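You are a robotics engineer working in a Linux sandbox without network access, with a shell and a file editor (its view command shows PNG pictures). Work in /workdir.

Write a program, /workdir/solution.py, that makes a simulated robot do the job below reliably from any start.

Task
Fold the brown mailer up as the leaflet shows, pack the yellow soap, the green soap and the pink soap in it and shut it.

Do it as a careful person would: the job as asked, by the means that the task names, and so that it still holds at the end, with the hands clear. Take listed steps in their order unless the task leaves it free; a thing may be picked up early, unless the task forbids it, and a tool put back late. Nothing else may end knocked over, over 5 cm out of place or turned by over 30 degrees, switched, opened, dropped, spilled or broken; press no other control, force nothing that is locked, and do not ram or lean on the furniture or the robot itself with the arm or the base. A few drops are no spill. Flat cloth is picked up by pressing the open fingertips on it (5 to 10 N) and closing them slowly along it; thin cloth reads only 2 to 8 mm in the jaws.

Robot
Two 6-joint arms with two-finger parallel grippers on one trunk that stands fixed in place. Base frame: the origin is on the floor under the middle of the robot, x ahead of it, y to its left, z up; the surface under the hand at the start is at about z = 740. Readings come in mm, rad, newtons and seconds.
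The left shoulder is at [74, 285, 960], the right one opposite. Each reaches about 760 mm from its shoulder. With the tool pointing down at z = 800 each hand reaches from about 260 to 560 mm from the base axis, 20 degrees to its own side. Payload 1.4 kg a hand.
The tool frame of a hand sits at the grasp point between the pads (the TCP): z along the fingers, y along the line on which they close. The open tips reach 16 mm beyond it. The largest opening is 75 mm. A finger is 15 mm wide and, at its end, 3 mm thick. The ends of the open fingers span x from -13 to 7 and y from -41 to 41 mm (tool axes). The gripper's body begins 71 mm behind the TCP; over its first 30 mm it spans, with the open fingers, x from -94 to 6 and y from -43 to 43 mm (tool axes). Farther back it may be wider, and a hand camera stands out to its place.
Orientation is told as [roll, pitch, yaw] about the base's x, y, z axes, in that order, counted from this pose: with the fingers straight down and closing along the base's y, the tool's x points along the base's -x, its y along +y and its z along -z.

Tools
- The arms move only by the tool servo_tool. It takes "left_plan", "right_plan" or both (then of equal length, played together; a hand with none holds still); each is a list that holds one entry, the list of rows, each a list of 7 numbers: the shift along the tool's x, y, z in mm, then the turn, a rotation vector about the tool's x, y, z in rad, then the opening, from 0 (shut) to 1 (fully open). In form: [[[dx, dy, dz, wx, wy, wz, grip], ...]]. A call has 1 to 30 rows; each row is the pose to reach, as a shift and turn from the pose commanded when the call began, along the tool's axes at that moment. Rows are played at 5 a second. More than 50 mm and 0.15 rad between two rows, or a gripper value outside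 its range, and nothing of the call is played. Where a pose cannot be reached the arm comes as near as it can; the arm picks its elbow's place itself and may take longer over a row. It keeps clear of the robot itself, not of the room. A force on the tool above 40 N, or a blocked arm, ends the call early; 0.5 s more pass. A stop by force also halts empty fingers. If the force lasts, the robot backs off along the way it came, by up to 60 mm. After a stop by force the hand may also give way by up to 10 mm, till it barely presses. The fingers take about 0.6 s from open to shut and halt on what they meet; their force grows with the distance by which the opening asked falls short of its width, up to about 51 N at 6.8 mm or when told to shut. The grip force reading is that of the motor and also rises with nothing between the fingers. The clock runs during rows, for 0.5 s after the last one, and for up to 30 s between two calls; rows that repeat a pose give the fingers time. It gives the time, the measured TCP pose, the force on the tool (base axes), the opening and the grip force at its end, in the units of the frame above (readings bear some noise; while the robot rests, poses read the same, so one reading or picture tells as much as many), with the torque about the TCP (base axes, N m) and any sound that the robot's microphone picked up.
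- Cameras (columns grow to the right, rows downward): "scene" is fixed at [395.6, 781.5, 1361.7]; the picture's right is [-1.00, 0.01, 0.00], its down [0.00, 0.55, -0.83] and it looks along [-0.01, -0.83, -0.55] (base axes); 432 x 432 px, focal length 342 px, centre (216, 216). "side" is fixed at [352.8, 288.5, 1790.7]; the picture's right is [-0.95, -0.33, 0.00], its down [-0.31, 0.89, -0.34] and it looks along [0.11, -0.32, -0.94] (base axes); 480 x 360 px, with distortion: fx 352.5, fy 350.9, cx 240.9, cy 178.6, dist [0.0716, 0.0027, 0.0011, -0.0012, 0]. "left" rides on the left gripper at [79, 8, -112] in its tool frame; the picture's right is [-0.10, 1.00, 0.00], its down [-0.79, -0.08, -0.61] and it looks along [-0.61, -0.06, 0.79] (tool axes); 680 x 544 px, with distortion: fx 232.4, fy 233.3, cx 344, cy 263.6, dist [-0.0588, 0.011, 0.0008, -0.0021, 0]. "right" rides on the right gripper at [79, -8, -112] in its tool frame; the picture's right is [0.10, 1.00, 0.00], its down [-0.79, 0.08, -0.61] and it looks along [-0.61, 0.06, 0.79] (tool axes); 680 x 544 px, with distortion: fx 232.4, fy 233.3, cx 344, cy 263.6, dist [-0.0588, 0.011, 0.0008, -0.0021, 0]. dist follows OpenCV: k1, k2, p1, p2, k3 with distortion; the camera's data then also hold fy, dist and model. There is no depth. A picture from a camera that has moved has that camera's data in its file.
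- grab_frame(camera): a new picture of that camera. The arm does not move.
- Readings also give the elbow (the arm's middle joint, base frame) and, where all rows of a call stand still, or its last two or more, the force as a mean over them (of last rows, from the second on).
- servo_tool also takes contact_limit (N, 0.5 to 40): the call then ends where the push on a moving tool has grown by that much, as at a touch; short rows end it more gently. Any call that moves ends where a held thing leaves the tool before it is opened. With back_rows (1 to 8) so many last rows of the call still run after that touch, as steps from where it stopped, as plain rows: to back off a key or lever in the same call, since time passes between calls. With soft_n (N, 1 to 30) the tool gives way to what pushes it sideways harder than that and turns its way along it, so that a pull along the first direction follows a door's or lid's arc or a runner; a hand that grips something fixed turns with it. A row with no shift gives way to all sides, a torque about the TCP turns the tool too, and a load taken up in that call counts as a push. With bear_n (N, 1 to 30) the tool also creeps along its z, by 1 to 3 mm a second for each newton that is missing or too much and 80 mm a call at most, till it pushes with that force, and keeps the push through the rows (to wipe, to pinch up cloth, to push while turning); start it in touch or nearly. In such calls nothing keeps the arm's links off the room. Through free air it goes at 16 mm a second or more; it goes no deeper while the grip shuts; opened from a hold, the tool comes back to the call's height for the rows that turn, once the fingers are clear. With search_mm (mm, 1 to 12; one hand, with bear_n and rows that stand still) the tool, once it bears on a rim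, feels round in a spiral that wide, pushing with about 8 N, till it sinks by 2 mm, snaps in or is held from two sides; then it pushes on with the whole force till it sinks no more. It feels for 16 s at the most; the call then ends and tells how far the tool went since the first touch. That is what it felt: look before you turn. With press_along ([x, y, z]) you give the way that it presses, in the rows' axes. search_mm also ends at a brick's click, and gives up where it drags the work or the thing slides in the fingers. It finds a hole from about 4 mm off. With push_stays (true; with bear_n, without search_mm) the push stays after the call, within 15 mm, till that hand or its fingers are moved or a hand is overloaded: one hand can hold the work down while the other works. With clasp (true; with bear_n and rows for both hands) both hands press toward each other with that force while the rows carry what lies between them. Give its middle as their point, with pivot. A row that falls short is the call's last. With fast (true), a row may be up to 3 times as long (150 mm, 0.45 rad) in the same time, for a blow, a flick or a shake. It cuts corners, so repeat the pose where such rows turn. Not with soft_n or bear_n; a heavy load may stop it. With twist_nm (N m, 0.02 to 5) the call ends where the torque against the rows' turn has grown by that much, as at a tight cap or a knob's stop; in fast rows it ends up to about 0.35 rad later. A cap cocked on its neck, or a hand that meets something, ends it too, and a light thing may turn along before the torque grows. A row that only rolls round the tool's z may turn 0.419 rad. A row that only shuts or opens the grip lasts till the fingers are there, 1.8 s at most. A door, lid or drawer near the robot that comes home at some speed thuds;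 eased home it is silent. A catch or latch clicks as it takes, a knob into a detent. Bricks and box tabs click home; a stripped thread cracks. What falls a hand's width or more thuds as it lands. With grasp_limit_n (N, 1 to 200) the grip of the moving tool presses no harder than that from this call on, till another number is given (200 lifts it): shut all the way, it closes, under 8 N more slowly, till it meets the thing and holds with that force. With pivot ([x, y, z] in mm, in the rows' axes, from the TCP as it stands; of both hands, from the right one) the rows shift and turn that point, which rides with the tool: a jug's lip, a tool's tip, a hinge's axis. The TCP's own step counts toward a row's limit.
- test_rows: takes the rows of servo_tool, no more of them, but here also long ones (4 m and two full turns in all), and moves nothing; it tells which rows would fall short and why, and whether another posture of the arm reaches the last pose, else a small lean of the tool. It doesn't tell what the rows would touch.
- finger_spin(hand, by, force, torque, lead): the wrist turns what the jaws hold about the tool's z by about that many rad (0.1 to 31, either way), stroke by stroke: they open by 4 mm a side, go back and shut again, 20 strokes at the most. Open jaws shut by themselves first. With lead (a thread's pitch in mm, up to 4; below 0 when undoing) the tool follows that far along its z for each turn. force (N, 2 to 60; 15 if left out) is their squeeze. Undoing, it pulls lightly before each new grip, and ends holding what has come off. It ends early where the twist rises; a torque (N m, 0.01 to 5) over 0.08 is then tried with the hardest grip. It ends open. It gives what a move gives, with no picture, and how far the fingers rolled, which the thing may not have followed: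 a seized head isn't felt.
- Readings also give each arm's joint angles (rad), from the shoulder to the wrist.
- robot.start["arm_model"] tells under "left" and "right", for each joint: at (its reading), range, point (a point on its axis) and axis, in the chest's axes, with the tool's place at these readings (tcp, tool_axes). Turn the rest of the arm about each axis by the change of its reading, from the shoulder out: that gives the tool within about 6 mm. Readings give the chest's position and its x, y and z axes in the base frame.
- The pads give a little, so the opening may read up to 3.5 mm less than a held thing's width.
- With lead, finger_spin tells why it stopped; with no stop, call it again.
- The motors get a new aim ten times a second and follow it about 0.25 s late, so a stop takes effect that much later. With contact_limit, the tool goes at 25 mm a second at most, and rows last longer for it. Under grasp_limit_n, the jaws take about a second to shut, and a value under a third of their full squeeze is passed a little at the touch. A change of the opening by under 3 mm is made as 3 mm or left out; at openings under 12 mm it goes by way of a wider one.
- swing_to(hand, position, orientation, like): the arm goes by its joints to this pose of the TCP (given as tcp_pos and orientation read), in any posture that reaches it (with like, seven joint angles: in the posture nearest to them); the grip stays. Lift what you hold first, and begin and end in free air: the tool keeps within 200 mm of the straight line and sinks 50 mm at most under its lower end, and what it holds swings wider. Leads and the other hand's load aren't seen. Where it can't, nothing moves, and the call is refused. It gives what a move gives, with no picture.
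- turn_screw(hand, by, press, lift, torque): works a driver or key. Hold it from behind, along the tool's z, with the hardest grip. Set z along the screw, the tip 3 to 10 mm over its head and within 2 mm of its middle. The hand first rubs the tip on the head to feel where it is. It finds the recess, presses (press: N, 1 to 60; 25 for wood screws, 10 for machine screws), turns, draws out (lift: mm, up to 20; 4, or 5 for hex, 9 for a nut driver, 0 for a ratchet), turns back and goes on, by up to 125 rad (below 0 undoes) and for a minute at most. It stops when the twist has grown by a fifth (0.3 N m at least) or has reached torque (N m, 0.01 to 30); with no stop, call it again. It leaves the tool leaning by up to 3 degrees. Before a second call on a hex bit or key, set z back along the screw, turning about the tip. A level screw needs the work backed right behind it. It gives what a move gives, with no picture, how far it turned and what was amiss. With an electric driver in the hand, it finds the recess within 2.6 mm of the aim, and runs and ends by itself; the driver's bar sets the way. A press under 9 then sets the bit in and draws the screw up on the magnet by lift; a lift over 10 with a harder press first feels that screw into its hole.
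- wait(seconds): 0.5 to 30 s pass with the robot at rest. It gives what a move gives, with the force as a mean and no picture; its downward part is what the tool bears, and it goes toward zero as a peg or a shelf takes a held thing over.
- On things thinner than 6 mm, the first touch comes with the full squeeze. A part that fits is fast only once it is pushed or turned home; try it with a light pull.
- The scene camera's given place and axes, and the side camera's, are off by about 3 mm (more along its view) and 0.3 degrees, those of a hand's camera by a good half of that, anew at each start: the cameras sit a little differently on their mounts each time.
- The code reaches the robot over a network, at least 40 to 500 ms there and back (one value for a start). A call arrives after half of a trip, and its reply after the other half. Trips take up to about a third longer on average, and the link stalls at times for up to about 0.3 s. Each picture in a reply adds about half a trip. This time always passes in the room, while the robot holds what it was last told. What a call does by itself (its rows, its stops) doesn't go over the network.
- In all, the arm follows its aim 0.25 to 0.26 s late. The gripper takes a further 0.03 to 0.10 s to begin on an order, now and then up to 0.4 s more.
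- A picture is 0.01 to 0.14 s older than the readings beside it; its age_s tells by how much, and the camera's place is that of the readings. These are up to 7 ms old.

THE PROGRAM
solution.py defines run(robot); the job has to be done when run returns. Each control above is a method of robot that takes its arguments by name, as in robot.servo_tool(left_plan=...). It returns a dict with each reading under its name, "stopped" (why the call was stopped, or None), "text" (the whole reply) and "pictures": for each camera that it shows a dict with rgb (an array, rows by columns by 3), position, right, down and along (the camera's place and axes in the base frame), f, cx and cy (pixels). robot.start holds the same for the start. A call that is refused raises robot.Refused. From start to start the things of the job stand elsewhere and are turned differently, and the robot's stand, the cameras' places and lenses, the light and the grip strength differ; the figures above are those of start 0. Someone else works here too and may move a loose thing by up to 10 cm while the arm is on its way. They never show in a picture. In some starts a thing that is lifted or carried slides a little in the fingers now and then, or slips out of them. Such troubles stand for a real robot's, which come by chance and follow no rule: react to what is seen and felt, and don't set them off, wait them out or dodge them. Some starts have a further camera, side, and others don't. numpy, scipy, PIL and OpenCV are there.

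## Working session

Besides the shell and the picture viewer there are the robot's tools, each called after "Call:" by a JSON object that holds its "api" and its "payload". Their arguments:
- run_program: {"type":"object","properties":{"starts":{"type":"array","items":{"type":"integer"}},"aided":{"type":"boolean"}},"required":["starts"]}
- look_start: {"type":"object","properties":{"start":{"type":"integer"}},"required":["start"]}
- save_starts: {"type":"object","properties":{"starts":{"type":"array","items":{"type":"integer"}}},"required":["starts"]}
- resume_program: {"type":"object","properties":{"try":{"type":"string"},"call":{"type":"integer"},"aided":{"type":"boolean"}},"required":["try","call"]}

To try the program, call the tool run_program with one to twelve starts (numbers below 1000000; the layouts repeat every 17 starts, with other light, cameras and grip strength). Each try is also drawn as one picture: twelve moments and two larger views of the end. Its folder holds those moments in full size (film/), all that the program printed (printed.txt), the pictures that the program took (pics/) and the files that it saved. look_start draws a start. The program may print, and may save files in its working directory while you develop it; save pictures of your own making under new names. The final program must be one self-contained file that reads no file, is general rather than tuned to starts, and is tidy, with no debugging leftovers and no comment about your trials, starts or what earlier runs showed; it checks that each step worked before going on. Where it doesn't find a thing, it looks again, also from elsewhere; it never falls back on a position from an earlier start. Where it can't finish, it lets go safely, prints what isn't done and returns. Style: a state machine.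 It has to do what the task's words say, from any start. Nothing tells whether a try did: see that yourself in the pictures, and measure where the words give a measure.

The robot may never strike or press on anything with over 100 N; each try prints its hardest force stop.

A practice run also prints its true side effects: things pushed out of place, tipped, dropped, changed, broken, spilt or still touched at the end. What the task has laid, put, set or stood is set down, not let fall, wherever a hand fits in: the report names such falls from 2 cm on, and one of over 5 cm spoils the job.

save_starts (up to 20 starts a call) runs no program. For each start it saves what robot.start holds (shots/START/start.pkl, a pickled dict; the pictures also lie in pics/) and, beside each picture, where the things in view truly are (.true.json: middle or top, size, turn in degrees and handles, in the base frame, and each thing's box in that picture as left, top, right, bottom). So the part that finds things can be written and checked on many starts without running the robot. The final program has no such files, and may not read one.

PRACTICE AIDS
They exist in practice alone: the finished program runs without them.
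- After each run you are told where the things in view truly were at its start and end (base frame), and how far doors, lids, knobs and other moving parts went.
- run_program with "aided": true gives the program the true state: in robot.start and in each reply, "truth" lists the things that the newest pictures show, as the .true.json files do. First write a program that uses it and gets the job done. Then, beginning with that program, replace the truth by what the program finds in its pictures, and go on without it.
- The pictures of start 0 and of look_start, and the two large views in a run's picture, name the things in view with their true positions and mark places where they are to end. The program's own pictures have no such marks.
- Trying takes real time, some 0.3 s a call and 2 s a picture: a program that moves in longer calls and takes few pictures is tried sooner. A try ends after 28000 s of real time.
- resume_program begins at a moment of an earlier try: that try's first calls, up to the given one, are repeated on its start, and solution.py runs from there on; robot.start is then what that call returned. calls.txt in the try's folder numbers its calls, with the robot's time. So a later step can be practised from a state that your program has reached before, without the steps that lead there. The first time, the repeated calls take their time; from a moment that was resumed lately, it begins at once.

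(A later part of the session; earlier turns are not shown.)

```bash
cd /workdir; ls; ls dev runs; wc -l dev/*.py; cat dev/core.py
```

```text
dev
pics
runs
shots
solution.py
start0
tmp
tools.py
dev:
__pycache__
core.py
dbg.py
exp.py
lab.py
last.sh
model.py
outline.py
show.py
st_a.pkl
st_b.pkl
t1.py
t2.py
track.py

runs:
002_start0
003_start0
004_start0
005_start0
006_start0
007_start0
008_start0
009_start0
010_start0
011_start0
012_start0
  158 dev/core.py
   29 dev/dbg.py
   16 dev/exp.py
   60 dev/lab.py
   95 dev/model.py
   46 dev/outline.py
   11 dev/show.py
   12 dev/t1.py
   37 dev/t2.py
  156 dev/track.py
  620 total
import copy
import numpy as np, cv2
from scipy.spatial.transform import Rotation as Rot

R_DOWN = np.diag([-1.0, 1.0, -1.0])
EX, EY, EZ = np.eye(3)
rad, deg = np.radians, np.degrees

def vec(*a): return np.array(a, float)
def unit(v): return np.asarray(v, float) / np.linalg.norm(v)
def rotv(w):
    return cv2.Rodrigues(np.asarray(w, float).reshape(3))[0]
def logr(R): return Rot.from_matrix(R).as_rotvec()
def pose(R=None, p=(0, 0, 0)):
    T = np.eye(4)
    if R is not None: T[:3, :3] = R
    T[:3, 3] = p
    return T
def inv(T): return pose(T[:3, :3].T, -T[:3, :3].T @ T[:3, 3])
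def apply(T, P): return np.asarray(P, float) @ T[:3, :3].T + T[:3, 3]
def hinge(point, axis, ang):
    R = rotv(np.asarray(axis, float) * ang)
    return pose(R, np.asarray(point, float) - R @ np.asarray(point, float))
def from_rpy(o): return Rot.from_euler('xyz', o).as_matrix() @ R_DOWN
def to_rpy(R): return Rot.from_matrix(R @ R_DOWN.T).as_euler('xyz')
def between(A, B, t):
    return pose(A[:3, :3] @ rotv(t * logr(A[:3, :3].T @ B[:3, :3])), A[:3, 3] + t * (B[:3, 3] - A[:3, 3]))
def gap(A, B):
    return np.linalg.norm(A[:3, 3] - B[:3, 3]), np.linalg.norm(logr(A[:3, :3].T @ B[:3, :3]))

class Kin:
    USED = [0, 1, 3, 4, 5, 6]
    def __init__(s, m, chest=(0, 0, 960)):
        u = s.USED
        s.at = np.array(m['at'])[u]; s.lo, s.hi = np.array(m['range'])[u].T
        s.pt = np.array(m['point'])[u] + chest
        s.ax = np.array([unit(a) for a in np.array(m['axis'])[u]])
        U, _, V = np.linalg.svd(np.array(m['tool_axes']).T)
        s.T0 = pose(U @ V, np.array(m['tcp']) + chest)
    def chain(s, q):
        T = np.eye(4); P = []; A = []
        for i in range(6):
            P.append(apply(T, s.pt[i])); A.append(T[:3, :3] @ s.ax[i])
            T = T @ hinge(s.pt[i], s.ax[i], q[i] - s.at[i])
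        return T @ s.T0, np.array(P), np.array(A)
    def fk(s, q): return s.chain(q)[0]
    def ik(s, goal, q0, n=40):
        q = np.array(q0, float)
        for _ in range(n):
            T, P, A = s.chain(q)
            e = np.r_[goal[:3, 3] - T[:3, 3], 200 * logr(goal[:3, :3] @ T[:3, :3].T)]
            if np.linalg.norm(e) < 0.2: break
            J = np.vstack([np.cross(A, T[:3, 3] - P).T, 200 * A.T])
            d = np.linalg.solve(J.T @ J + 100 * np.eye(6), J.T @ e)
            q = np.clip(q + d * min(1, 0.4 / np.abs(d).max()), s.lo, s.hi)
        return q, np.linalg.norm(e)

def arm_ik(side, T):
    """Joint angles for a tool pose, and the least margin (rad) to a joint limit; None if out of reach."""
    sg = 1.0 if side == 'left' else -1.0
    x, z = T[:3, 0], T[:3, 2]
    w = T[:3, 3] - 44.0 * x - 166.3 * z - vec(60, 300 * sg, 960)
    az = np.arctan2(w[1], w[0])
    er, et = vec(np.cos(az), np.sin(az), 0), vec(-np.sin(az), np.cos(az), 0)
    d = unit(vec(z @ er, z[2]))
    r, h = np.hypot(w[0], w[1]) - 20 - 74 * d[0], w[2] - 74 * d[1]
    L1, L2, off = 264.0, np.hypot(245, 60), np.arctan2(60, 245)
    D = np.hypot(r, h)
    if D > L1 + L2 - 1 or D < 60: return None, -1.0
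    up = np.arctan2(h, r) + np.arccos((L1**2 + D**2 - L2**2) / (2 * L1 * D))
    inner = np.arccos((L1**2 + L2**2 - D**2) / (2 * L1 * L2))
    q2, q3 = np.pi / 2 - up, np.pi - inner + off
    q4 = (np.pi / 2 - q2 - q3) - np.arctan2(d[1], d[0])
    q4 = (q4 + np.pi) % (2 * np.pi) - np.pi
    lean = np.arcsin(np.clip(z @ et, -1, 1))
    a5 = -d[1] * er + d[0] * EZ
    roll = np.arctan2(np.cross(-a5, x) @ z, -a5 @ x)
    q = vec(-sg * az, q2, q3, q4, np.pi / 2 + sg * lean, -sg * roll)
    lo, hi = vec(-2.58, -1.53, 0.035, -1.535, 0.035, -2.059), vec(3.02, 2.06, 3.05, 1.535, 3.106, 2.059)
    return q, float(min((q - lo).min(), (hi - q).min(), q3 - off))

SIDES = ('left', 'right')

class Cam:
    def __init__(s, d):
        s.rgb = d.get('rgb'); s.p = np.array(d['position'], float)
        U, _, V = np.linalg.svd(np.array([d['right'], d['down'], d['along']], float).T)
        s.R = U @ V
        s.f = vec(d['f'], d.get('fy', d['f'])); s.c = vec(d['cx'], d['cy'])
        s.dist = np.array(d.get('dist', [0] * 5), float)
    def placed(s, T):
        c = copy.copy(s); c.R, c.p = T[:3, :3].copy(), T[:3, 3].copy()
        return c
    def project(s, P):
        Q = (np.asarray(P, float) - s.p) @ s.R
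        z = np.maximum(Q[..., 2], 1e-3)
        x, y = Q[..., 0] / z, Q[..., 1] / z
        k1, k2, p1, p2, k3 = s.dist
        r2 = np.minimum(x * x + y * y, 9)
        k = 1 + r2 * (k1 + r2 * (k2 + r2 * k3))
        return np.stack([x * k + 2 * p1 * x * y + p2 * (r2 + 2 * x * x), y * k + p1 * (r2 + 2 * y * y) + 2 * p2 * x * y], -1) * s.f + s.c
    def rays(s, uv):
        K = np.array([[s.f[0], 0, s.c[0]], [0, s.f[1], s.c[1]], [0, 0, 1]])
        n = cv2.undistortPointsIter(np.asarray(uv, float).reshape(-1, 1, 2), K, s.dist, None, None, (3, 20, 1e-6)).reshape(-1, 2)
        return np.c_[n, np.ones(len(n))] @ s.R.T
    def on_plane(s, uv, z):
        d = s.rays(uv)
        return s.p + d * ((z - s.p[2]) / d[:, 2:])

class Rig:
    def __init__(s, robot):
        s.robot = robot; s.take(robot.start)
        s.cmd = {h: s.tcp(h) for h in SIDES}
        s.grip = {h: min(1.0, s.last[h + '_gripper_width'] / 74.9) for h in SIDES}
    def take(s, r):
        if 'left_tcp_pos' in r: s.last = r
        if 'truth' in r: s.truth = {t['name'].replace('brown mailer ', ''): t for t in r['truth']}
        return r
    def tcp(s, h): return pose(from_rpy(s.last[h + '_orientation']), s.last[h + '_tcp_pos'])
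    def force(s, h): return np.array(s.last.get(h + '_mean force', s.last[h + '_wrist_force']))
    def width(s, h): return s.last[h + '_gripper_width']
    def wait(s, t=0.5): return s.take(s.robot.wait(seconds=t))
    def snap(s, name): return Cam(s.take(s.robot.grab_frame(camera=name))['pictures'][name])
    def swing(s, h, T):
        q, _ = arm_ik(h, T)
        r = s.take(s.robot.swing_to(hand=h, position=T[:3, 3].tolist(), orientation=to_rpy(T[:3, :3]).tolist(), like=np.insert(q, 2, 0).tolist()))
        s.cmd[h] = T.copy()
        return r
    def rows(s, plans, **kw):
        n = max(len(p) for p in plans.values())
        for k in range(0, n, 30):
            args = {}
            for h, p in plans.items():
                p = (p + [p[-1]] * n)[k:min(n, k + 30)]
                B = inv(s.cmd[h])
                args[h + '_plan'] = [[[*map(float, (B @ T)[:3, 3]), *map(float, logr((B @ T)[:3, :3])), float(g)] for T, g in p]]
            r = s.take(s.robot.servo_tool(**args, **kw))
            for h, p in plans.items():
                s.cmd[h], s.grip[h] = p[min(len(p), k + 30) - 1]
                if r['stopped']: s.cmd[h] = s.tcp(h)
            if r['stopped']: break
        return r
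    def path(s, h, goals, grip=None, step=30.0, turn=0.13, hold=0):
        g = s.grip[h] if grip is None else grip
        out = []; A = s.cmd[h]
        for B in (goals if isinstance(goals, list) else [goals]):
            d, a = gap(A, B)
            n = max(1, int(np.ceil(max(d / step, a / turn) - 1e-6)))
            out += [(between(A, B, (i + 1) / n), g) for i in range(n)]
            A = B
        return out + [out[-1]] * hold
    def go(s, h, goals, grip=None, step=30.0, turn=0.13, hold=0, **kw):
        return s.rows({h: s.path(h, goals, grip, step, turn, hold)}, **kw)
    def jaws(s, h, g, **kw): return s.rows({h: [(s.cmd[h], g)]}, **kw)

def tool(p, z=(0, 0, -1), x=(-1, 0, 0)):
    z = unit(z); x = np.asarray(x, float); x = unit(x - (x @ z) * z)
    return pose(np.c_[x, np.cross(z, x), z], p)
```

```bash
cd /workdir; cat dev/model.py dev/lab.py dev/exp.py dev/dbg.py
```

```text
from core import *
from scipy.spatial import ConvexHull

HALF = 1.5          # half the card's thickness

def _mirror(pts): return pts + [(-x, y) for x, y in reversed(pts)]
def _panels():
    tuck = [(83, 214.1), (83, 251), (81.3, 259.4), (76.6, 266.6), (69.4, 271.3), (61, 273)]
    P = {'base': (None, None, None, [(98.3, -51.5), (98.3, 51.5), (-98.3, 51.5), (-98.3, -51.5)]),
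         'front': ('base', (0, -51.5), (-1, 0), _mirror([(95, -51.5), (95, -115.5), (12, -115.5), (10, -109), (5, -104.8)])),
         'back': ('base', (0, 51.5), (1, 0), _mirror([(95, 51.5), (95, 114.8)])),
         'lid': ('back', (0, 114.8), (1, 0), _mirror([(86.5, 114.8), (86.5, 214.1)])),
         'tuck': ('lid', (0, 214.1), (1, 0), _mirror(tuck))}
    ear = [(95, 55.5), (139, 55.5), (143.2, 60), (143.2, 97), (117.5, 111.5), (95, 112.8)]
    wing = [(86.5, 117.7), (95, 118.7), (103, 121.3), (112, 126.5), (122, 135), (132, 147), (141, 160), (141, 189.5), (86.5, 209)]
    for s, k in ((-1, 'L'), (1, 'R')):
        side = lambda pts, f=1: [(s * x, f * y) for x, y in pts]
        both = lambda pts: side(pts) + side(pts[::-1], -1)
        ax = (0, -s)
        P['fear' + k] = ('front', (s * 95, 0), ax, side(ear, -1))
        P['bear' + k] = ('back', (s * 95, 0), ax, side(ear))
        P['wing' + k] = ('lid', (s * 86.5, 0), ax, side(wing))
        P['outer' + k] = ('base', (s * 98.3, 0), ax, both([(98.3, 53.4), (161.3, 53.4)]))
        P['top' + k] = ('outer' + k, (s * 161.3, 0), ax, both([(161.3, 49.4), (168.1, 49.2)]))
        P['inner' + k] = ('top' + k, (s * 168.1, 0), ax, both([(168.1, 49.2), (230.5, 46.6)]))
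    return P

PANELS = _panels()
NAMES = list(PANELS)
IDX = {n: i for i, n in enumerate(NAMES)}
PARENT = [IDX.get(PANELS[n][0], -1) for n in NAMES]
PIVOT = np.array([(*(PANELS[n][1] or (0, 0)), 0) for n in NAMES], float)
AXIS = np.array([(*(PANELS[n][2] or (0, 0)), 0) for n in NAMES], float)
POLY = [np.array([(x, y, 0) for x, y in PANELS[n][3]], float) for n in NAMES]
MOVES = np.eye(len(NAMES), dtype=bool)      # MOVES[i, j]: hinge j moves panel i
for _i, _p in enumerate(PARENT):
    if _p >= 0: MOVES[_i] |= MOVES[_p]
ATLAS = np.full((840, 1000), 255, np.uint8)  # panel number at each half millimetre of the flat blank
for _i, _p in enumerate(POLY):
    cv2.fillPoly(ATLAS, [np.round((_p[:, :2] + (250, 130)) * 32).astype(np.int32)], _i, shift=4)

def panel_at(P):
    u = np.clip(np.round((P[..., 0] + 250) * 2), 0, 999).astype(int)
    v = np.clip(np.round((P[..., 1] + 130) * 2), 0, 839).astype(int)
    return ATLAS[v, u]

def _samples(step=4.0):
    """Points on the panels' rims: place, outward normal, panel, and the hinge it lies on (0 for a cut edge)."""
    out = []
    for i, poly in enumerate(POLY):
        for a, b in zip(poly, np.roll(poly, -1, 0)):
            n = max(1, int(round(np.linalg.norm(b - a) / step)))
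            o = np.cross(unit(b - a), EZ)
            if panel_at((a + b) / 2 - o) != i: o = -o
            for t in (np.arange(n) + 0.5) / n:
                p = a + t * (b - a); j = int(panel_at(p + 1.2 * o))
                if j == 255 or (PARENT[j] != i and PARENT[i] != j): out.append((*p, *o, i, 0))
                elif PARENT[j] == i: out.append((*p, *o, i, j))
    for s in (-1, 1):
        for y in (-7, -2.4, 2.4, 7):
            out += [(s * 89.2, y, 0, s, 0, 0, 0, 0), (s * 94.2, y, 0, -s, 0, 0, 0, 0)]
        out += [(s * 91.7, 11, 0, 0, -1, 0, 0, 0), (s * 91.7, -11, 0, 0, 1, 0, 0, 0)]
    out = np.array(out)
    return out[:, :3], out[:, 3:6], out[:, 6].astype(int), out[:, 7].astype(int)
RIM_P, RIM_OUT, RIM_PANEL, RIM_HINGE = _samples()

def frames(T, ang):
    F = [T]
    for i in range(1, len(NAMES)):
        F.append(F[PARENT[i]] @ hinge(PIVOT[i], AXIS[i], ang[i]))
    return np.array(F)

def cast(F, eye, P):
    """For rays from eye through P: the nearest panel met (-1: none) and where (1 = at P)."""
    R, t = F[:, :3, :3], F[:, :3, 3]
    e = np.einsum('kji,kj->ki', R, eye - t)
    d = np.einsum('kji,nj->kni', R, P - eye)
    s = -e[:, None, 2] / np.where(np.abs(d[..., 2]) < 1e-9, 1e-9, d[..., 2])
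    hit = (panel_at(e[:, None] + s[..., None] * d) == np.arange(len(F))[:, None]) & (s > 0)
    return np.where(hit, s, np.inf)

def hand_parts(width):
    """Convex pieces of a gripper, as corner points in its tool frame."""
    box = lambda x, y, z: np.array([(a, b, c) for a in x for b in y for c in z], float)
    ring = lambda r, z: np.array([(-44 + r * np.cos(a), r * np.sin(a), c) for a in np.arange(12) * np.pi / 6 for c in z])
    parts = []
    for s in (-1, 1):
        w = s * width / 2
        neck = box((-25.5, 6.8), (w, w + 7.2 * s), [-12])
        parts.append(np.vstack([box((-3.5, 6.5), (w, w + 2.2 * s), [16.5]), box((-13, 6.6), (w, w + 4 * s), [6]), neck]))
        parts.append(np.vstack([neck, box((-55, 7), (w, w + 22 * s), [-47]), box((-62, 7), (w, w + 24 * s), [-60])]))
        parts.append(np.vstack([box((-55, -50), (w, w + 20 * s), [-46]), box((-94, -50), (w, w + 22 * s), (-58, -72))]))
        parts.append(box((-94, 7), (w - 30 * s, w + 25 * s), (-59, -73)))
    parts += [box((-94, 7), (-44, 44), (-72, -92)), ring(31, (-92, -215)), box((-20, 90), (-14, 14), (-124, -100))]
    return parts
from dbg import *
TIP=vec(1.5,0,18)
def tipose(p,z=(0,0,-1),x=(0,-1,0),tip=TIP):
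    T=tool(p,z,x); T[:3,3]-=T[:3,:3]@tip; return T
def lean(az,tilt):
    """tool z that points down, tilted by tilt degrees toward azimuth az (box frame, 0=+X, 90=+Y)"""
    return vec(np.sin(rad(tilt))*np.cos(rad(az)),np.sin(rad(tilt))*np.sin(rad(az)),-np.cos(rad(tilt)))
class Lab(Rig):
    def __init__(s,robot):
        s.ang=np.zeros(NH); s.M=None; s.n=0; s.calls=0
        super().__init__(robot); s.fix={h:np.eye(4) for h in SIDES}; s.shots=[]; s.mount={h:nominal_mount(h) for h in SIDES}
    def take(s,r):
        super().take(r); s.calls+=1
        for line in r['text'].split('\n'):
            if not line.startswith(('left_','right_','time_s','chest','taken','left joints allow','right joints allow')) or 'short' in line: log('   >',line)
        if 'truth' in r:
            T,s.ang=true_state(s.truth,s.ang)
            if T is not None: s.M=T
        return r
    def dump(s,name):
        pickle.dump((s.cmd,s.grip,s.fix,s.ang,s.M,s.mount,s.calls),open(f'/workdir/dev/st_{name}.pkl','wb')); log('DUMP',name,'call',s.calls-1+getattr(s,'c0',0))
    def load(s,name): s.mleft=s.mright=1; s.cmd,s.grip,s.fix,s.ang,s.M,s.mount,s.calls=pickle.load(open(f'/workdir/dev/st_{name}.pkl','rb'))
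    def W(s,h,T): return [s.W(h,t) for t in T] if isinstance(T,list) else inv(s.fix[h])@s.M@T
    def where(s,h,tip=TIP): return apply(inv(s.M)@s.fix[h]@s.tcp(h),tip)
    def hands(s): return {h:(s.tcp(h),s.width(h),s.fix[h]) for h in SIDES}
    def to(s,h,T,**k):
        G=s.W(h,T)
        for t in (G if isinstance(G,list) else [G]):
            if arm_ik(h,t)[1]<0: log('  unreachable',h,apply(inv(s.M),t[:3,3]),arm_ik(h,t))
        r=s.go(h,G,**k)
        return r
    def view(s,name):
        c=s.snap(name)
        if name in SIDES:
            if s.width(name)>74 and not getattr(s,'m'+name,0):
                m,q=find_mount(name,c,s.width(name)); log('  mount',name,m[:3,3],round(q,2))
                if q>.6: s.mount[name]=m; setattr(s,'m'+name,1)
            c=c.placed(s.tcp(name)@s.mount[name])
        return View(c,s.hands(),name if name in SIDES else None,s.fix.get(name))
    def calib(s,h,big=False):
        v=s.view(h)
        r=fit([v],s.M,s.ang,np.zeros(6),np.zeros(NH),[[5,5,5,.06,.06,.06] if big else [3,3,3,.025,.025,.025]],(24,16,10,6,4,3) if big else (12,8,5,3))
        s.fix[h]=v.fix
        log('  calib',h,r['x'][-6:-3],deg(r['x'][-3:]),'hit',r['hit'].sum().round(),'/',r['seen'].sum())
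        s.keep(v); return v
    def keep(s,v):
        imsave(f'v{s.n:02d}.png',overlay(v,s.M,s.ang,1)); s.n+=1
    def pic(s,*names):
        for n in names: s.keep(s.view(n))
    def say(s,tag,*hs):
        log(tag,' '.join(f"{h[0]}:{s.where(h)} F{s.M[:3,:3].T@s.force(h)} w{s.width(h):.1f}" for h in hs),'|',tstr(s.truth))
    def pin(s,h,p,z=(0,0,-1),x=(0,-1,0),n=8):
        s.to(h,tipose([p[0],p[1],6],z,x),grip=0)
        kw={} 
        r=s.rows({h:[(s.cmd[h],0)]*8},bear_n=n,push_stays=True,press_along=(s.cmd[h][:3,:3].T@vec(0,0,-1)).tolist())
        s.cmd[h]=s.tcp(h)
        return r
    def ts(s): return ' '.join(x for x in tstr(s.truth).split() if not x.endswith('=0') and not x.endswith('=-0'))
    def rep(s,tag,h,tip=TIP):
        s.calib(h); log(tag,h[0],s.where(h,tip),'F',s.M[:3,:3].T@s.force(h),'w',s.width(h),s.ts())
from lab import *
def run(robot):
    g=Lab(robot)
    g.go('right',tool([330,-300,900]),grip=0)
    out=[]
    def test(A,B):
        C=inv(g.cmd['right'])@B
        r=robot.test_rows(right_plan=[[[*map(float,C[:3,3]),*map(float,logr(C[:3,:3])),0]]])
        return r['text']
    for name,xl,xr in (('par',(-1,0,0),(-1,0,0)),('backs',(0,1,0),(0,-1,0)),('45',(-1,1,0),(-1,-1,0))):
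        g.go('right',tool([350,-250,850],x=xr),grip=0)
        g.go('left',tool([350,60,850],x=xl),grip=0)
        r=g.go('right',tool([350,60,850],x=xr),step=10); g.wait()
        log(name,g.tcp('left')[:3,3],g.tcp('right')[:3,3],deg(to_rpy(g.tcp('right')[:3,:3])),r['stopped'])
        g.pic('scene')
        g.swing('right',tool([350,-250,850],x=xr))
from track import *
from PIL import Image
import pickle
TN={'front wall':'front','back wall':'back','lid':'lid','tuck flap':'tuck'}
for s,k in (('left','L'),('right','R')):
    for a,b in (('front ear','fear'),('back ear','bear'),('lid wing','wing'),('outer wall','outer'),('wall top','top'),('inner wall','inner')): TN[s+' '+a]=b+k
def log(*a):
    with open('log.txt','a') as f: print(*a,file=f)
np.set_printoptions(precision=1,suppress=True,linewidth=200)
def true_state(truth,ang=None):
    ang=np.zeros(NH) if ang is None else ang.copy()
    for n,t in truth.items():
        if n in TN: ang[IDX[TN[n]]]=rad(t['now'])
    m=truth.get('brown mailer')
    T=None if m is None else pose(rotv(EZ*rad(m['yaw'])),m['centre'][:2]+[741.5 if m["centre"][2]<743 else m["centre"][2]])
    return T,ang
def tstr(truth):
    m=truth.get('brown mailer')
    return (f"box {m['centre']} yaw {m['yaw']} tilt {m['tilt']} " if m else '')+' '.join(f"{TN[n]}={t['now']:.0f}" for n,t in sorted(truth.items(),key=lambda a:IDX.get(TN.get(a[0]),0)) if n in TN)
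def astr(ang): return ' '.join(f'{n}={deg(a):.0f}' for n,a in zip(NAMES[1:],ang[1:]))
def overlay(v,T,ang,z=2):
    im=cv2.resize((255*(v.cam.rgb/255.)**.8).astype(np.uint8),None,fx=z,fy=z,interpolation=cv2.INTER_CUBIC)
    e=find_edges(v,frames(T,ang),3)
    if e is not None:
        good=(e['w']*(np.abs(e['off'])<=1.5)).max(1)
        for p,g,s in zip(e['uv'],good,e['seen']):
            if s: cv2.circle(im,tuple(np.round((p+.5)*z-.5).astype(int).tolist()),1,(0,255,0) if g>0.3 else (255,0,0),-1)
    return im
def imsave(p,i): Image.fromarray(i).save(p)
```

View /workdir/start0/pics/000_side.png

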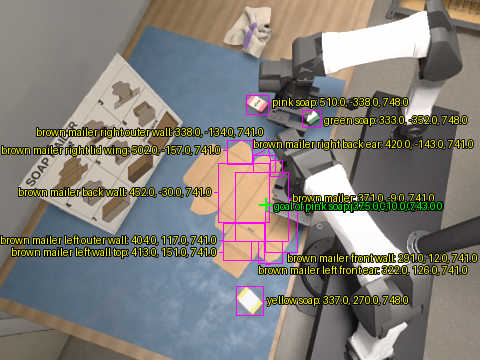

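```bash
cd /workdir; cat dev/track.py; cat dev/last.sh dev/show.py; ls tmp; cat tools.py; cat runs/012_start0/log.txt
```

```text
from model import *
from scipy.ndimage import gaussian_filter1d
NH = len(NAMES)

class View:
    """A picture, with the grippers masked out; fix is the world-frame correction of the camera's pose."""
    def __init__(s, cam, hands, own=None, fix=None):
        s.cam, s.own = cam, own
        s.img = cv2.GaussianBlur(cam.rgb.astype(np.float32), (0, 0), 0.6)
        s.fix = np.eye(4) if fix is None else fix.copy()
        s.centre = hands[own][0][:3, 3] if own else cam.p
        block = np.zeros(cam.rgb.shape[:2], np.uint8)
        for h, (T, width, fix_h) in hands.items():
            parts = hand_parts(width)
            layer = np.zeros_like(block)
            for part in (parts[:-1] if h == own else parts):
                P = apply(T if h == own else inv(s.fix) @ fix_h @ T, part)
                P = P[(P - cam.p) @ cam.R[:, 2] > 5]
                if len(P) > 2:
                    cv2.fillConvexPoly(layer, cv2.convexHull(np.clip(cam.project(P), -2000, 3000).astype(np.int32)), 1)
            block |= cv2.dilate(layer, np.ones((5, 5), np.uint8))
        s.block = block
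    def eye(s): return apply(s.fix, s.cam.p)
    def project(s, P): return s.cam.project(apply(inv(s.fix), P))
    def colours(s, uv):
        uv = uv.astype(np.float32)
        return (cv2.remap(s.img, uv[..., 0], uv[..., 1], cv2.INTER_LINEAR, borderMode=cv2.BORDER_REPLICATE),
                cv2.remap(s.block, uv[..., 0], uv[..., 1], cv2.INTER_NEAREST, borderMode=cv2.BORDER_CONSTANT, borderValue=1))

def rim(view, F):
    """The cut edges that the camera should see: sample numbers, places on the near face, picture places and normals."""
    k = np.nonzero(RIM_HINGE == 0)[0]
    eye = view.eye(); G = F[RIM_PANEL[k]]
    P = np.einsum('nij,nj->ni', G[:, :3, :3], RIM_P[k]) + G[:, :3, 3]
    out = np.einsum('nij,nj->ni', G[:, :3, :3], RIM_OUT[k]); nz = G[:, :3, 2]
    sight = eye - P; dist = np.linalg.norm(sight, axis=1); sight /= dist[:, None]
    face = (nz * sight).sum(1)
    P = P + nz * (HALF * np.sign(face))[:, None]
    hits = cast(F, eye, P); hits[RIM_PANEL[k], np.arange(len(k))] = np.inf
    uv = view.project(P)
    tg = view.project(P + np.cross(nz, out)) - uv
    scale = np.linalg.norm(tg, axis=1)
    n = np.c_[tg[:, 1], -tg[:, 0]] / np.maximum(scale, 1e-6)[:, None]
    n *= np.sign(((view.project(P + out) - uv) * n).sum(1))[:, None]
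    H, W = view.block.shape
    ahead = -sight @ (view.fix[:3, :3] @ view.cam.R[:, 2])
    ok = (hits.min(0) > 1 - 1.0 / dist) & (np.abs(face) > 0.12) & (ahead > 0.4) & (scale > 0.12)
    ok &= (uv[:, 0] > 3) & (uv[:, 0] < W - 4) & (uv[:, 1] > 3) & (uv[:, 1] < H - 4)
    beyond = cast(F, eye, P + 5 * out); beyond[RIM_PANEL[k], np.arange(len(k))] = np.inf
    on_card = np.isfinite(beyond.min(0)) | (RIM_PANEL[k] == 0)
    cut_seen = (out * sight).sum(1) * view.cam.f[0] / dist * 2 * HALF > 0.8
    return k[ok], P[ok], uv[ok], n[ok], on_card[ok], cut_seen[ok], scale[ok]

def find_edges(view, F, reach):
    k, P, uv, n, on_card, cut_seen, scale = rim(view, F)
    if len(k) == 0: return None
    s = np.arange(-reach - 4, reach + 4.01, 0.5)
    line = uv[:, None] + n[:, None] * s[None, :, None]
    tg = np.c_[-n[:, 1], n[:, 0]][:, None] * np.clip(scale, 0.6, 2)[:, None, None]
    C, blocked = view.colours(line)
    C = (C + view.colours(line + tg)[0] + view.colours(line - tg)[0]) / 3
    inside, outside = C[:, 3:-13], C[:, 13:-3]
    warm = lambda c: (c[..., 0] - c[..., 2]) / (c[..., 0] + c[..., 2] + 20)
    level = np.maximum(inside[..., 0], outside[..., 0]) + 25
    drop = -2 * gaussian_filter1d(C[..., 0] - 0.35 * C[..., 2], 1.2, axis=1, order=1)[:, 8:-8] / level
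    is_card = np.clip((warm(inside) - 0.03) / 0.08, 0, 1)
    to_mat = np.clip((0.02 - np.minimum(warm(outside), warm(C[:, 16:]))) / 0.08, 0, 1)
    score = np.where(on_card[:, None], np.where(cut_seen[:, None], drop, np.abs(drop) * 0.7), np.maximum(drop, 0) * (0.4 + 1.6 * to_mat)) * is_card
    free = cv2.dilate(blocked, np.ones((1, 9), np.uint8))[:, 8:-8] == 0
    s = s[8:-8]
    peak = np.zeros_like(free); peak[:, 1:-1] = (score[:, 1:-1] >= score[:, :-2]) & (score[:, 1:-1] > score[:, 2:])
    score = np.where(free & peak & (score > 0.02), np.sqrt(np.clip(score / 0.15, 0, 1)), 0)
    best = np.argsort(-score, axis=1)[:, :4]
    return dict(k=k, P=P, uv=uv, n=n, off=s[best], w=np.take_along_axis(score, best, 1), seen=free[:, len(s) // 2])

def shift(x, centre): return pose(rotv(x[3:]), centre + x[:3] - rotv(x[3:]) @ centre)

def fit(views, T, ang, box_sd, ang_sd, cam_sd, reaches=(16, 10, 6, 4, 3)):
    """Fits the box's pose, its hinges and the cameras to the edges; each sd is that of the prior (0: fixed)."""
    sd = np.r_[box_sd, ang_sd, np.concatenate(cam_sd)].astype(float)
    free = sd > 0
    x = np.zeros(len(sd)); T0, ang0, fix0 = T.copy(), np.array(ang, float), [v.fix.copy() for v in views]
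    for reach in reaches:
        F = frames(T, ang)
        axes = np.einsum('kij,kj->ki', F[:, :3, :3], AXIS); piv = np.einsum('kij,kj->ki', F[:, :3, :3], PIVOT) + F[:, :3, 3]
        Js, offs, ws, found = [], [], [], []
        for i, v in enumerate(views):
            e = find_edges(v, F, reach); found.append(e)
            if e is None: continue
            P, n = e['P'], e['n']
            g = np.stack([((v.project(P + 0.1 * a) - e['uv']) * n).sum(1) * 10 for a in np.eye(3)], 1)
            J = np.zeros((len(P), len(sd)))
            J[:, :3], J[:, 3:6] = g, np.cross(P - T[:3, 3], g)
            J[:, 6:6 + NH] = np.einsum('nki,ki->nk', np.cross(P[:, None] - piv, g[:, None]), axes) * MOVES[RIM_PANEL[e['k']]]
            c = 6 + NH + 6 * i
            J[:, c:c + 3], J[:, c + 3:c + 6] = -g, -np.cross(P - apply(v.fix, v.centre), g)
            Js.append(J); offs.append(e['off']); ws.append(e['w'])
        if not Js: break
        J, off, w = np.vstack(Js)[:, free], np.vstack(offs), np.vstack(ws)
        d = np.zeros(free.sum()); prior = 1 / sd[free] ** 2
        for width in np.geomspace(reach * 0.7, max(0.8, reach * 0.2), 6):
            r = off - (J @ d)[:, None]
            like = w * np.exp(-0.5 * (r / width) ** 2)
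            share = like / (like.sum(1, keepdims=True) + 0.15) * w
            tot = share.sum(1); aim = (share * off).sum(1) / (tot + 1e-9)
            wt = tot / (4 * max(1.0, width / 2) ** 2)
            Hs = (J * wt[:, None]).T @ J + np.diag(prior)
            d = np.linalg.solve(Hs, J.T @ (wt * aim) - prior * x[free])
        x[free] += d
        T = shift(x[:6], T0[:3, 3]) @ T0; ang = ang0 + x[6:6 + NH]
        for i, v in enumerate(views):
            v.fix = shift(x[6 + NH + 6 * i:][:6], apply(fix0[i], v.centre)) @ fix0[i]
    post = np.zeros(len(sd))
    if Js: post[free] = np.sqrt(np.diag(np.linalg.inv(Hs)))
    F = frames(T, ang); hit, seen = np.zeros((len(views), NH)), np.zeros((len(views), NH))
    for i, v in enumerate(views):
        e = find_edges(v, F, 3)
        if e is None: continue
        good = (e['w'] * (np.abs(e['off']) <= 1.5)).max(1)
        np.add.at(hit[i], RIM_PANEL[e['k']], good * e['seen']); np.add.at(seen[i], RIM_PANEL[e['k']], e['seen'])
    return dict(T=T, ang=ang, sd=post, hit=hit, seen=seen, x=x)

def nominal_mount(h):
    s = 1 if h == 'left' else -1
    U, _, V = np.linalg.svd(np.array([[-0.0977 * s, -0.787, -0.6092], [0.9952, -0.0771 * s, -0.0598 * s], [0, -0.6122, 0.7907]]))
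    return pose(U @ V, (79, 8 * s, -112))

def find_mount(h, cam, width):
    """Where the hand camera sits on its gripper, from the outline of the open fingers; and the share of it seen."""
    zo, zi = np.arange(12, -45, -4.0), np.arange(10, -22, -4.0)
    yo = np.interp(-zo, [-12, 8, 12, 44], [2.88, 6.45, 7.25, 20.66])
    xi = vec(-9.2, -12.9, -16.3, -19.1, -21.7, -24.1, -26.5, -29.4)
    P, D, G = [], [], []
    for s in (-1, 1):
        y = s * width / 2 - 0.2
        for z, t, dt in zip(zo, yo, np.gradient(yo, zo)): P.append((6.8, y + s * t, z)); D.append((0, s, 0)); G.append((0, s * dt, 1))
        for z, x in zip(zi, xi): P.append((x, y, z)); D.append((-1, 0, 0)); G.append((0.8, 0, 1))
        for _ in range(2): P.append((6.3, y + s * 1.1, 15.4)); D.append((0, 0, 1)); G.append((0, 1, 0))
    P, D, G = np.array(P), np.array(D), np.array(G)
    N = nominal_mount(h); cam = cam.placed(N); img = cam.rgb.astype(np.float32).sum(2); x = np.zeros(3)
    for reach in (7, 4, 2):
        cam.p = N[:3, 3] + x
        uv = cam.project(P); t = cam.project(P + 0.5 * G) - uv
        n = np.c_[t[:, 1], -t[:, 0]] / np.linalg.norm(t, axis=1)[:, None]
        n *= np.sign(((cam.project(P + 0.1 * D) - uv) * n).sum(1))[:, None]
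        s = np.arange(-reach - 2, reach + 2.01, 0.1)
        L = (uv[:, None] + n[:, None] * s[None, :, None]).astype(np.float32)
        rise = gaussian_filter1d(cv2.remap(img, L[..., 0], L[..., 1], cv2.INTER_LINEAR), 7, axis=1, order=1)[:, 20:-20] * 10
        off, w = s[20:-20][rise.argmax(1)], np.clip(rise.max(1) / 40, 0, 1) ** 2
        J = -np.stack([((cam.project(P + 0.1 * a) - uv) * n).sum(1) * 10 for a in np.eye(3)], 1)
        d = np.zeros(3)
        for soft in (3, 2, 1, 0.5, 0.5):
            ww = w / (1 + ((off - J @ d) / soft) ** 2)
            d = np.linalg.solve((J * ww[:, None]).T @ J + 0.02 * np.eye(3), J.T @ (ww * off) - 0.02 * x)
        x += d
    return pose(N[:3, :3], N[:3, 3] + x), ww.mean()
#!/bin/bash
d=$(ls -d /workdir/runs/* | tail -1); echo $d; cat $d/log.txt; tail -n 12 $d/printed.txt
import sys; sys.path.insert(0,'/workdir')
from tools import *
a=sys.argv[1:]
d=sorted(glob.glob('/workdir/runs/*'))[-1]
if a and a[0].startswith('r'): d=glob.glob(f'/workdir/runs/{a.pop(0)[1:]}*')[0]
fs=sorted(glob.glob(d+'/v*.png'))
if a: fs=[fs[int(i)] for i in a]
ims=[load(f) for f in fs]
ims=[i[:400,40:640] if i.shape[0]==544 else (i[16:416] if i.shape[0]==432 else i) for i in ims]
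for f,i in zip(fs,ims): cv2.putText(i,f[-7:-4],(4,16),0,.6,(255,255,0),2)
save('/workdir/tmp/m.png',montage(ims,min(3,len(ims))))
m.png
m2.png
rect.pkl
import json,glob,pickle,numpy as np,cv2
from PIL import Image
def montage(imgs,cols,scale=1.0):
    h=max(i.shape[0] for i in imgs);w=max(i.shape[1] for i in imgs)
    rows=(len(imgs)+cols-1)//cols
    M=np.zeros((rows*h,cols*w,3),np.uint8)
    for k,i in enumerate(imgs):
        M[(k//cols)*h:(k//cols)*h+i.shape[0],(k%cols)*w:(k%cols)*w+i.shape[1]]=i[...,:3]
    if scale!=1: M=cv2.resize(M,None,fx=scale,fy=scale,interpolation=cv2.INTER_AREA if scale<1 else cv2.INTER_CUBIC)
    return M
def save(p,i): Image.fromarray(i).save(p)
def load(p): return np.array(Image.open(p).convert('RGB'))
def start(s): return pickle.load(open(f'/workdir/shots/{s}/start.pkl','rb'))
def truth(s):
    T={}
    for f in glob.glob(f'/workdir/shots/{s}/pics/*.true.json'):
        for t in json.load(open(f))['things']: T[t['name']]=t
    return T
   > right hand out of reach, approached as far as the arm can: row 17 (row 17: the arm would meet the other arm; short by 11.0 mm and 0.0 rad)
   > right hand out of reach, approached as far as the arm can: row 1 (row 1: the arm would meet the other arm; short by 10.0 mm and 0.0 rad)
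par [350.2  61.  851. ] [350.8 -90.7 850.8] [ 0.6 -0.3  0.4] None
   > right hand out of reach, approached as far as the arm can: row 8 (row 8: the arm would meet the other arm; short by 6.0 mm and 0.0 rad)
   > right hand out of reach, approached as far as the arm can: row 1 (row 1: the arm would meet the other arm; short by 10.0 mm and 0.0 rad)
backs [349.6  61.  848.9] [ 351.8 -176.2  850.6] [-0.4 -0.2 90.2] None
   > right hand out of reach, approached as far as the arm can: row 11 (row 11: the arm would meet the other arm; short by 10.0 mm and 0.0 rad)
   > right hand out of reach, approached as far as the arm can: row 1 (row 1: the arm would meet the other arm; short by 10.0 mm and 0.0 rad)
45 [351.3  59.7 850.5] [ 351.1 -150.   850.8] [-0.1 -0.4 45.6] None
```

```bash
cd /workdir; ls shots/0 shots/0/pics; cat shots/0/pics/*side.true.json | head -c 3000; ls runs/012_start0 runs/012_start0/film; head -c 1500 runs/012_start0/calls.txt
```

```text
shots/0:
pics
start.pkl

shots/0/pics:
000_left.json
000_left.png
000_left.true.json
000_right.json
000_right.png
000_right.true.json
000_scene.json
000_scene.png
000_scene.true.json
000_side.json
000_side.png
000_side.true.json
{"time_s": 0.0, "things": [{"name": "brown mailer", "centre": [371.0, -9.0, 741.0], "size": [196.0, 103.0, 3.0], "yaw": -105.0, "tilt": 0, "foot_top_z": [740.0, 743.0], "box": [235, 172, 288, 241]}, {"name": "yellow soap", "centre": [337.0, 270.0, 748.0], "size": [42.0, 64.0, 17.0], "yaw": -115.0, "tilt": 0, "foot_top_z": [740.0, 757.0], "box": [236, 286, 263, 315]}, {"name": "brown mailer inside", "top": [375.0, -10.0, 743.0], "size": [152.0, 76.0], "yaw": -105.0}, {"name": "green soap", "centre": [333.0, -352.0, 748.0], "size": [42.0, 64.0, 17.0], "yaw": -125.0, "tilt": 0, "foot_top_z": [740.0, 757.0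], "box": [302, 110, 320, 127]}, {"name": "pink soap", "centre": [510.0, -338.0, 748.0], "size": [42.0, 64.0, 17.0], "yaw": -106.0, "tilt": 0, "foot_top_z": [740.0, 757.0], "box": [246, 95, 268, 114]}, {"name": "brown mailer right inner wall", "centre": [320.0, -201.0, 741.0], "handles": [[315.0, -224.0, 741.0]], "moves": "turns", "axis": [-0.97, 0.26, 0.0], "pivot": [328.0, -171.0, 741.0], "now": -0.0, "shut_open": [90.0, 0.0]}, {"name": "brown mailer right wall top", "centre": [329.0, -168.0, 741.0], "moves": "turns", "axis": [-0.97, 0.26, 0.0], "pivot": [330.0, -165.0, 741.0], "now": -0.0, "shut_open": [90.0, 0.0]}, {"name": "brown mailer right outer wall", "centre": [338.0, -134.0, 741.0], "moves": "turns", "axis": [-0.97, 0.26, 0.0], "pivot": [346.0, -104.0, 741.0], "now": -0.0, "shut_open": [90.0, 0.0], "box": [270, 160, 282, 176]}, {"name": "brown mailer right back ear", "centre": [420.0, -143.0, 741.0], "handles": [[412.0, -159.0, 741.0]], "moves": "turns", "axis": [-0.97, 0.26, 0.0], "pivot": [428.0, -122.0, 741.0], "now": 0.0, "shut_open": [90.0, 0.0], "box": [253, 155, 275, 172]}, {"name": "brown mailer front wall", "centre": [291.0, 12.0, 741.0], "moves": "turns", "axis": [0.26, 0.97, 0.0], "pivot": [321.0, 4.0, 741.0], "now": 0.0, "shut_open": [90.0, 0.0], "box": [265, 205, 297, 252]}, {"name": "brown mailer right front ear", "centre": [262.0, -102.0, 741.0], "handles": [[262.0, -119.0, 741.0]], "moves": "turns", "axis": [-0.97, 0.26, 0.0], "pivot": [266.0, -79.0, 741.0], "now": -0.0, "shut_open": [90.0, 0.0]}, {"name": "brown mailer left front ear", "centre": [322.0, 126.0, 741.0], "handles": [[330.0, 141.0, 741.0]], "moves": "turns", "axis": [0.97, -0.26, 0.0], "pivot": [315.0, 104.0, 741.0], "now": -0.0, "shut_open": [90.0, 0.0], "box": [258, 241, 282, 263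]}, {"name": "brown mailer right lid wing", "centre": [502.0, -157.0, 741.0], "handles": [[506.0, -182.0, 741.0]], "moves": "turns", "axis": [-0.97, 0.26, 0.0], "pivot": [506.0, -134.0, 741.0], "now": 0.0, "shut_open": [90.0, 0.0], "box": [227, 140, 252, 164]}, {"name": "brown mailer left outer wall", "centre": [404.0, 117.0, 741.0], "moves": "turns", "axis": [0.97, -0.26, 0.0], "pivot": [396.0, 86.0, 741.0], "now": -0.0, "shut_open": [90.0, 0.0], "box": [223, 223, 264, 260]}, {"name": "brown mailer back wall", "centre": [452.0, -30.0, 741.0], "moves": "turns", "axis": [-0.26, -0.97runs/012_start0:
calls.txt
film
film.png
log.txt
pics
printed.txt
solution.py
v00.png
v01.png
v02.png

runs/012_start0/film:
00_0s.png
01_8s.png
02_8s.png
03_10s.png
04_18s.png
05_18s.png
06_22s.png
07_22s.png
08_27s.png
09_32s.png
10_32s.png
11_33s.png
1 1.4 s servo_tool
2 2.6 s servo_tool
3 4.4 s servo_tool
4 8.4 s servo_tool
5 9.2 s servo_tool
6 10.3 s wait
7 10.4 s grab_frame
8 11.6 s swing_to
9 14.8 s servo_tool
10 18.1 s servo_tool
11 20.3 s servo_tool
12 21.1 s servo_tool
13 22.2 s wait
14 22.3 s grab_frame
15 23.4 s swing_to
16 25.4 s servo_tool
17 27.4 s servo_tool
18 30.2 s servo_tool
19 31.0 s servo_tool
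20 32.1 s wait
21 32.2 s grab_frame
22 33.3 s swing_to
```

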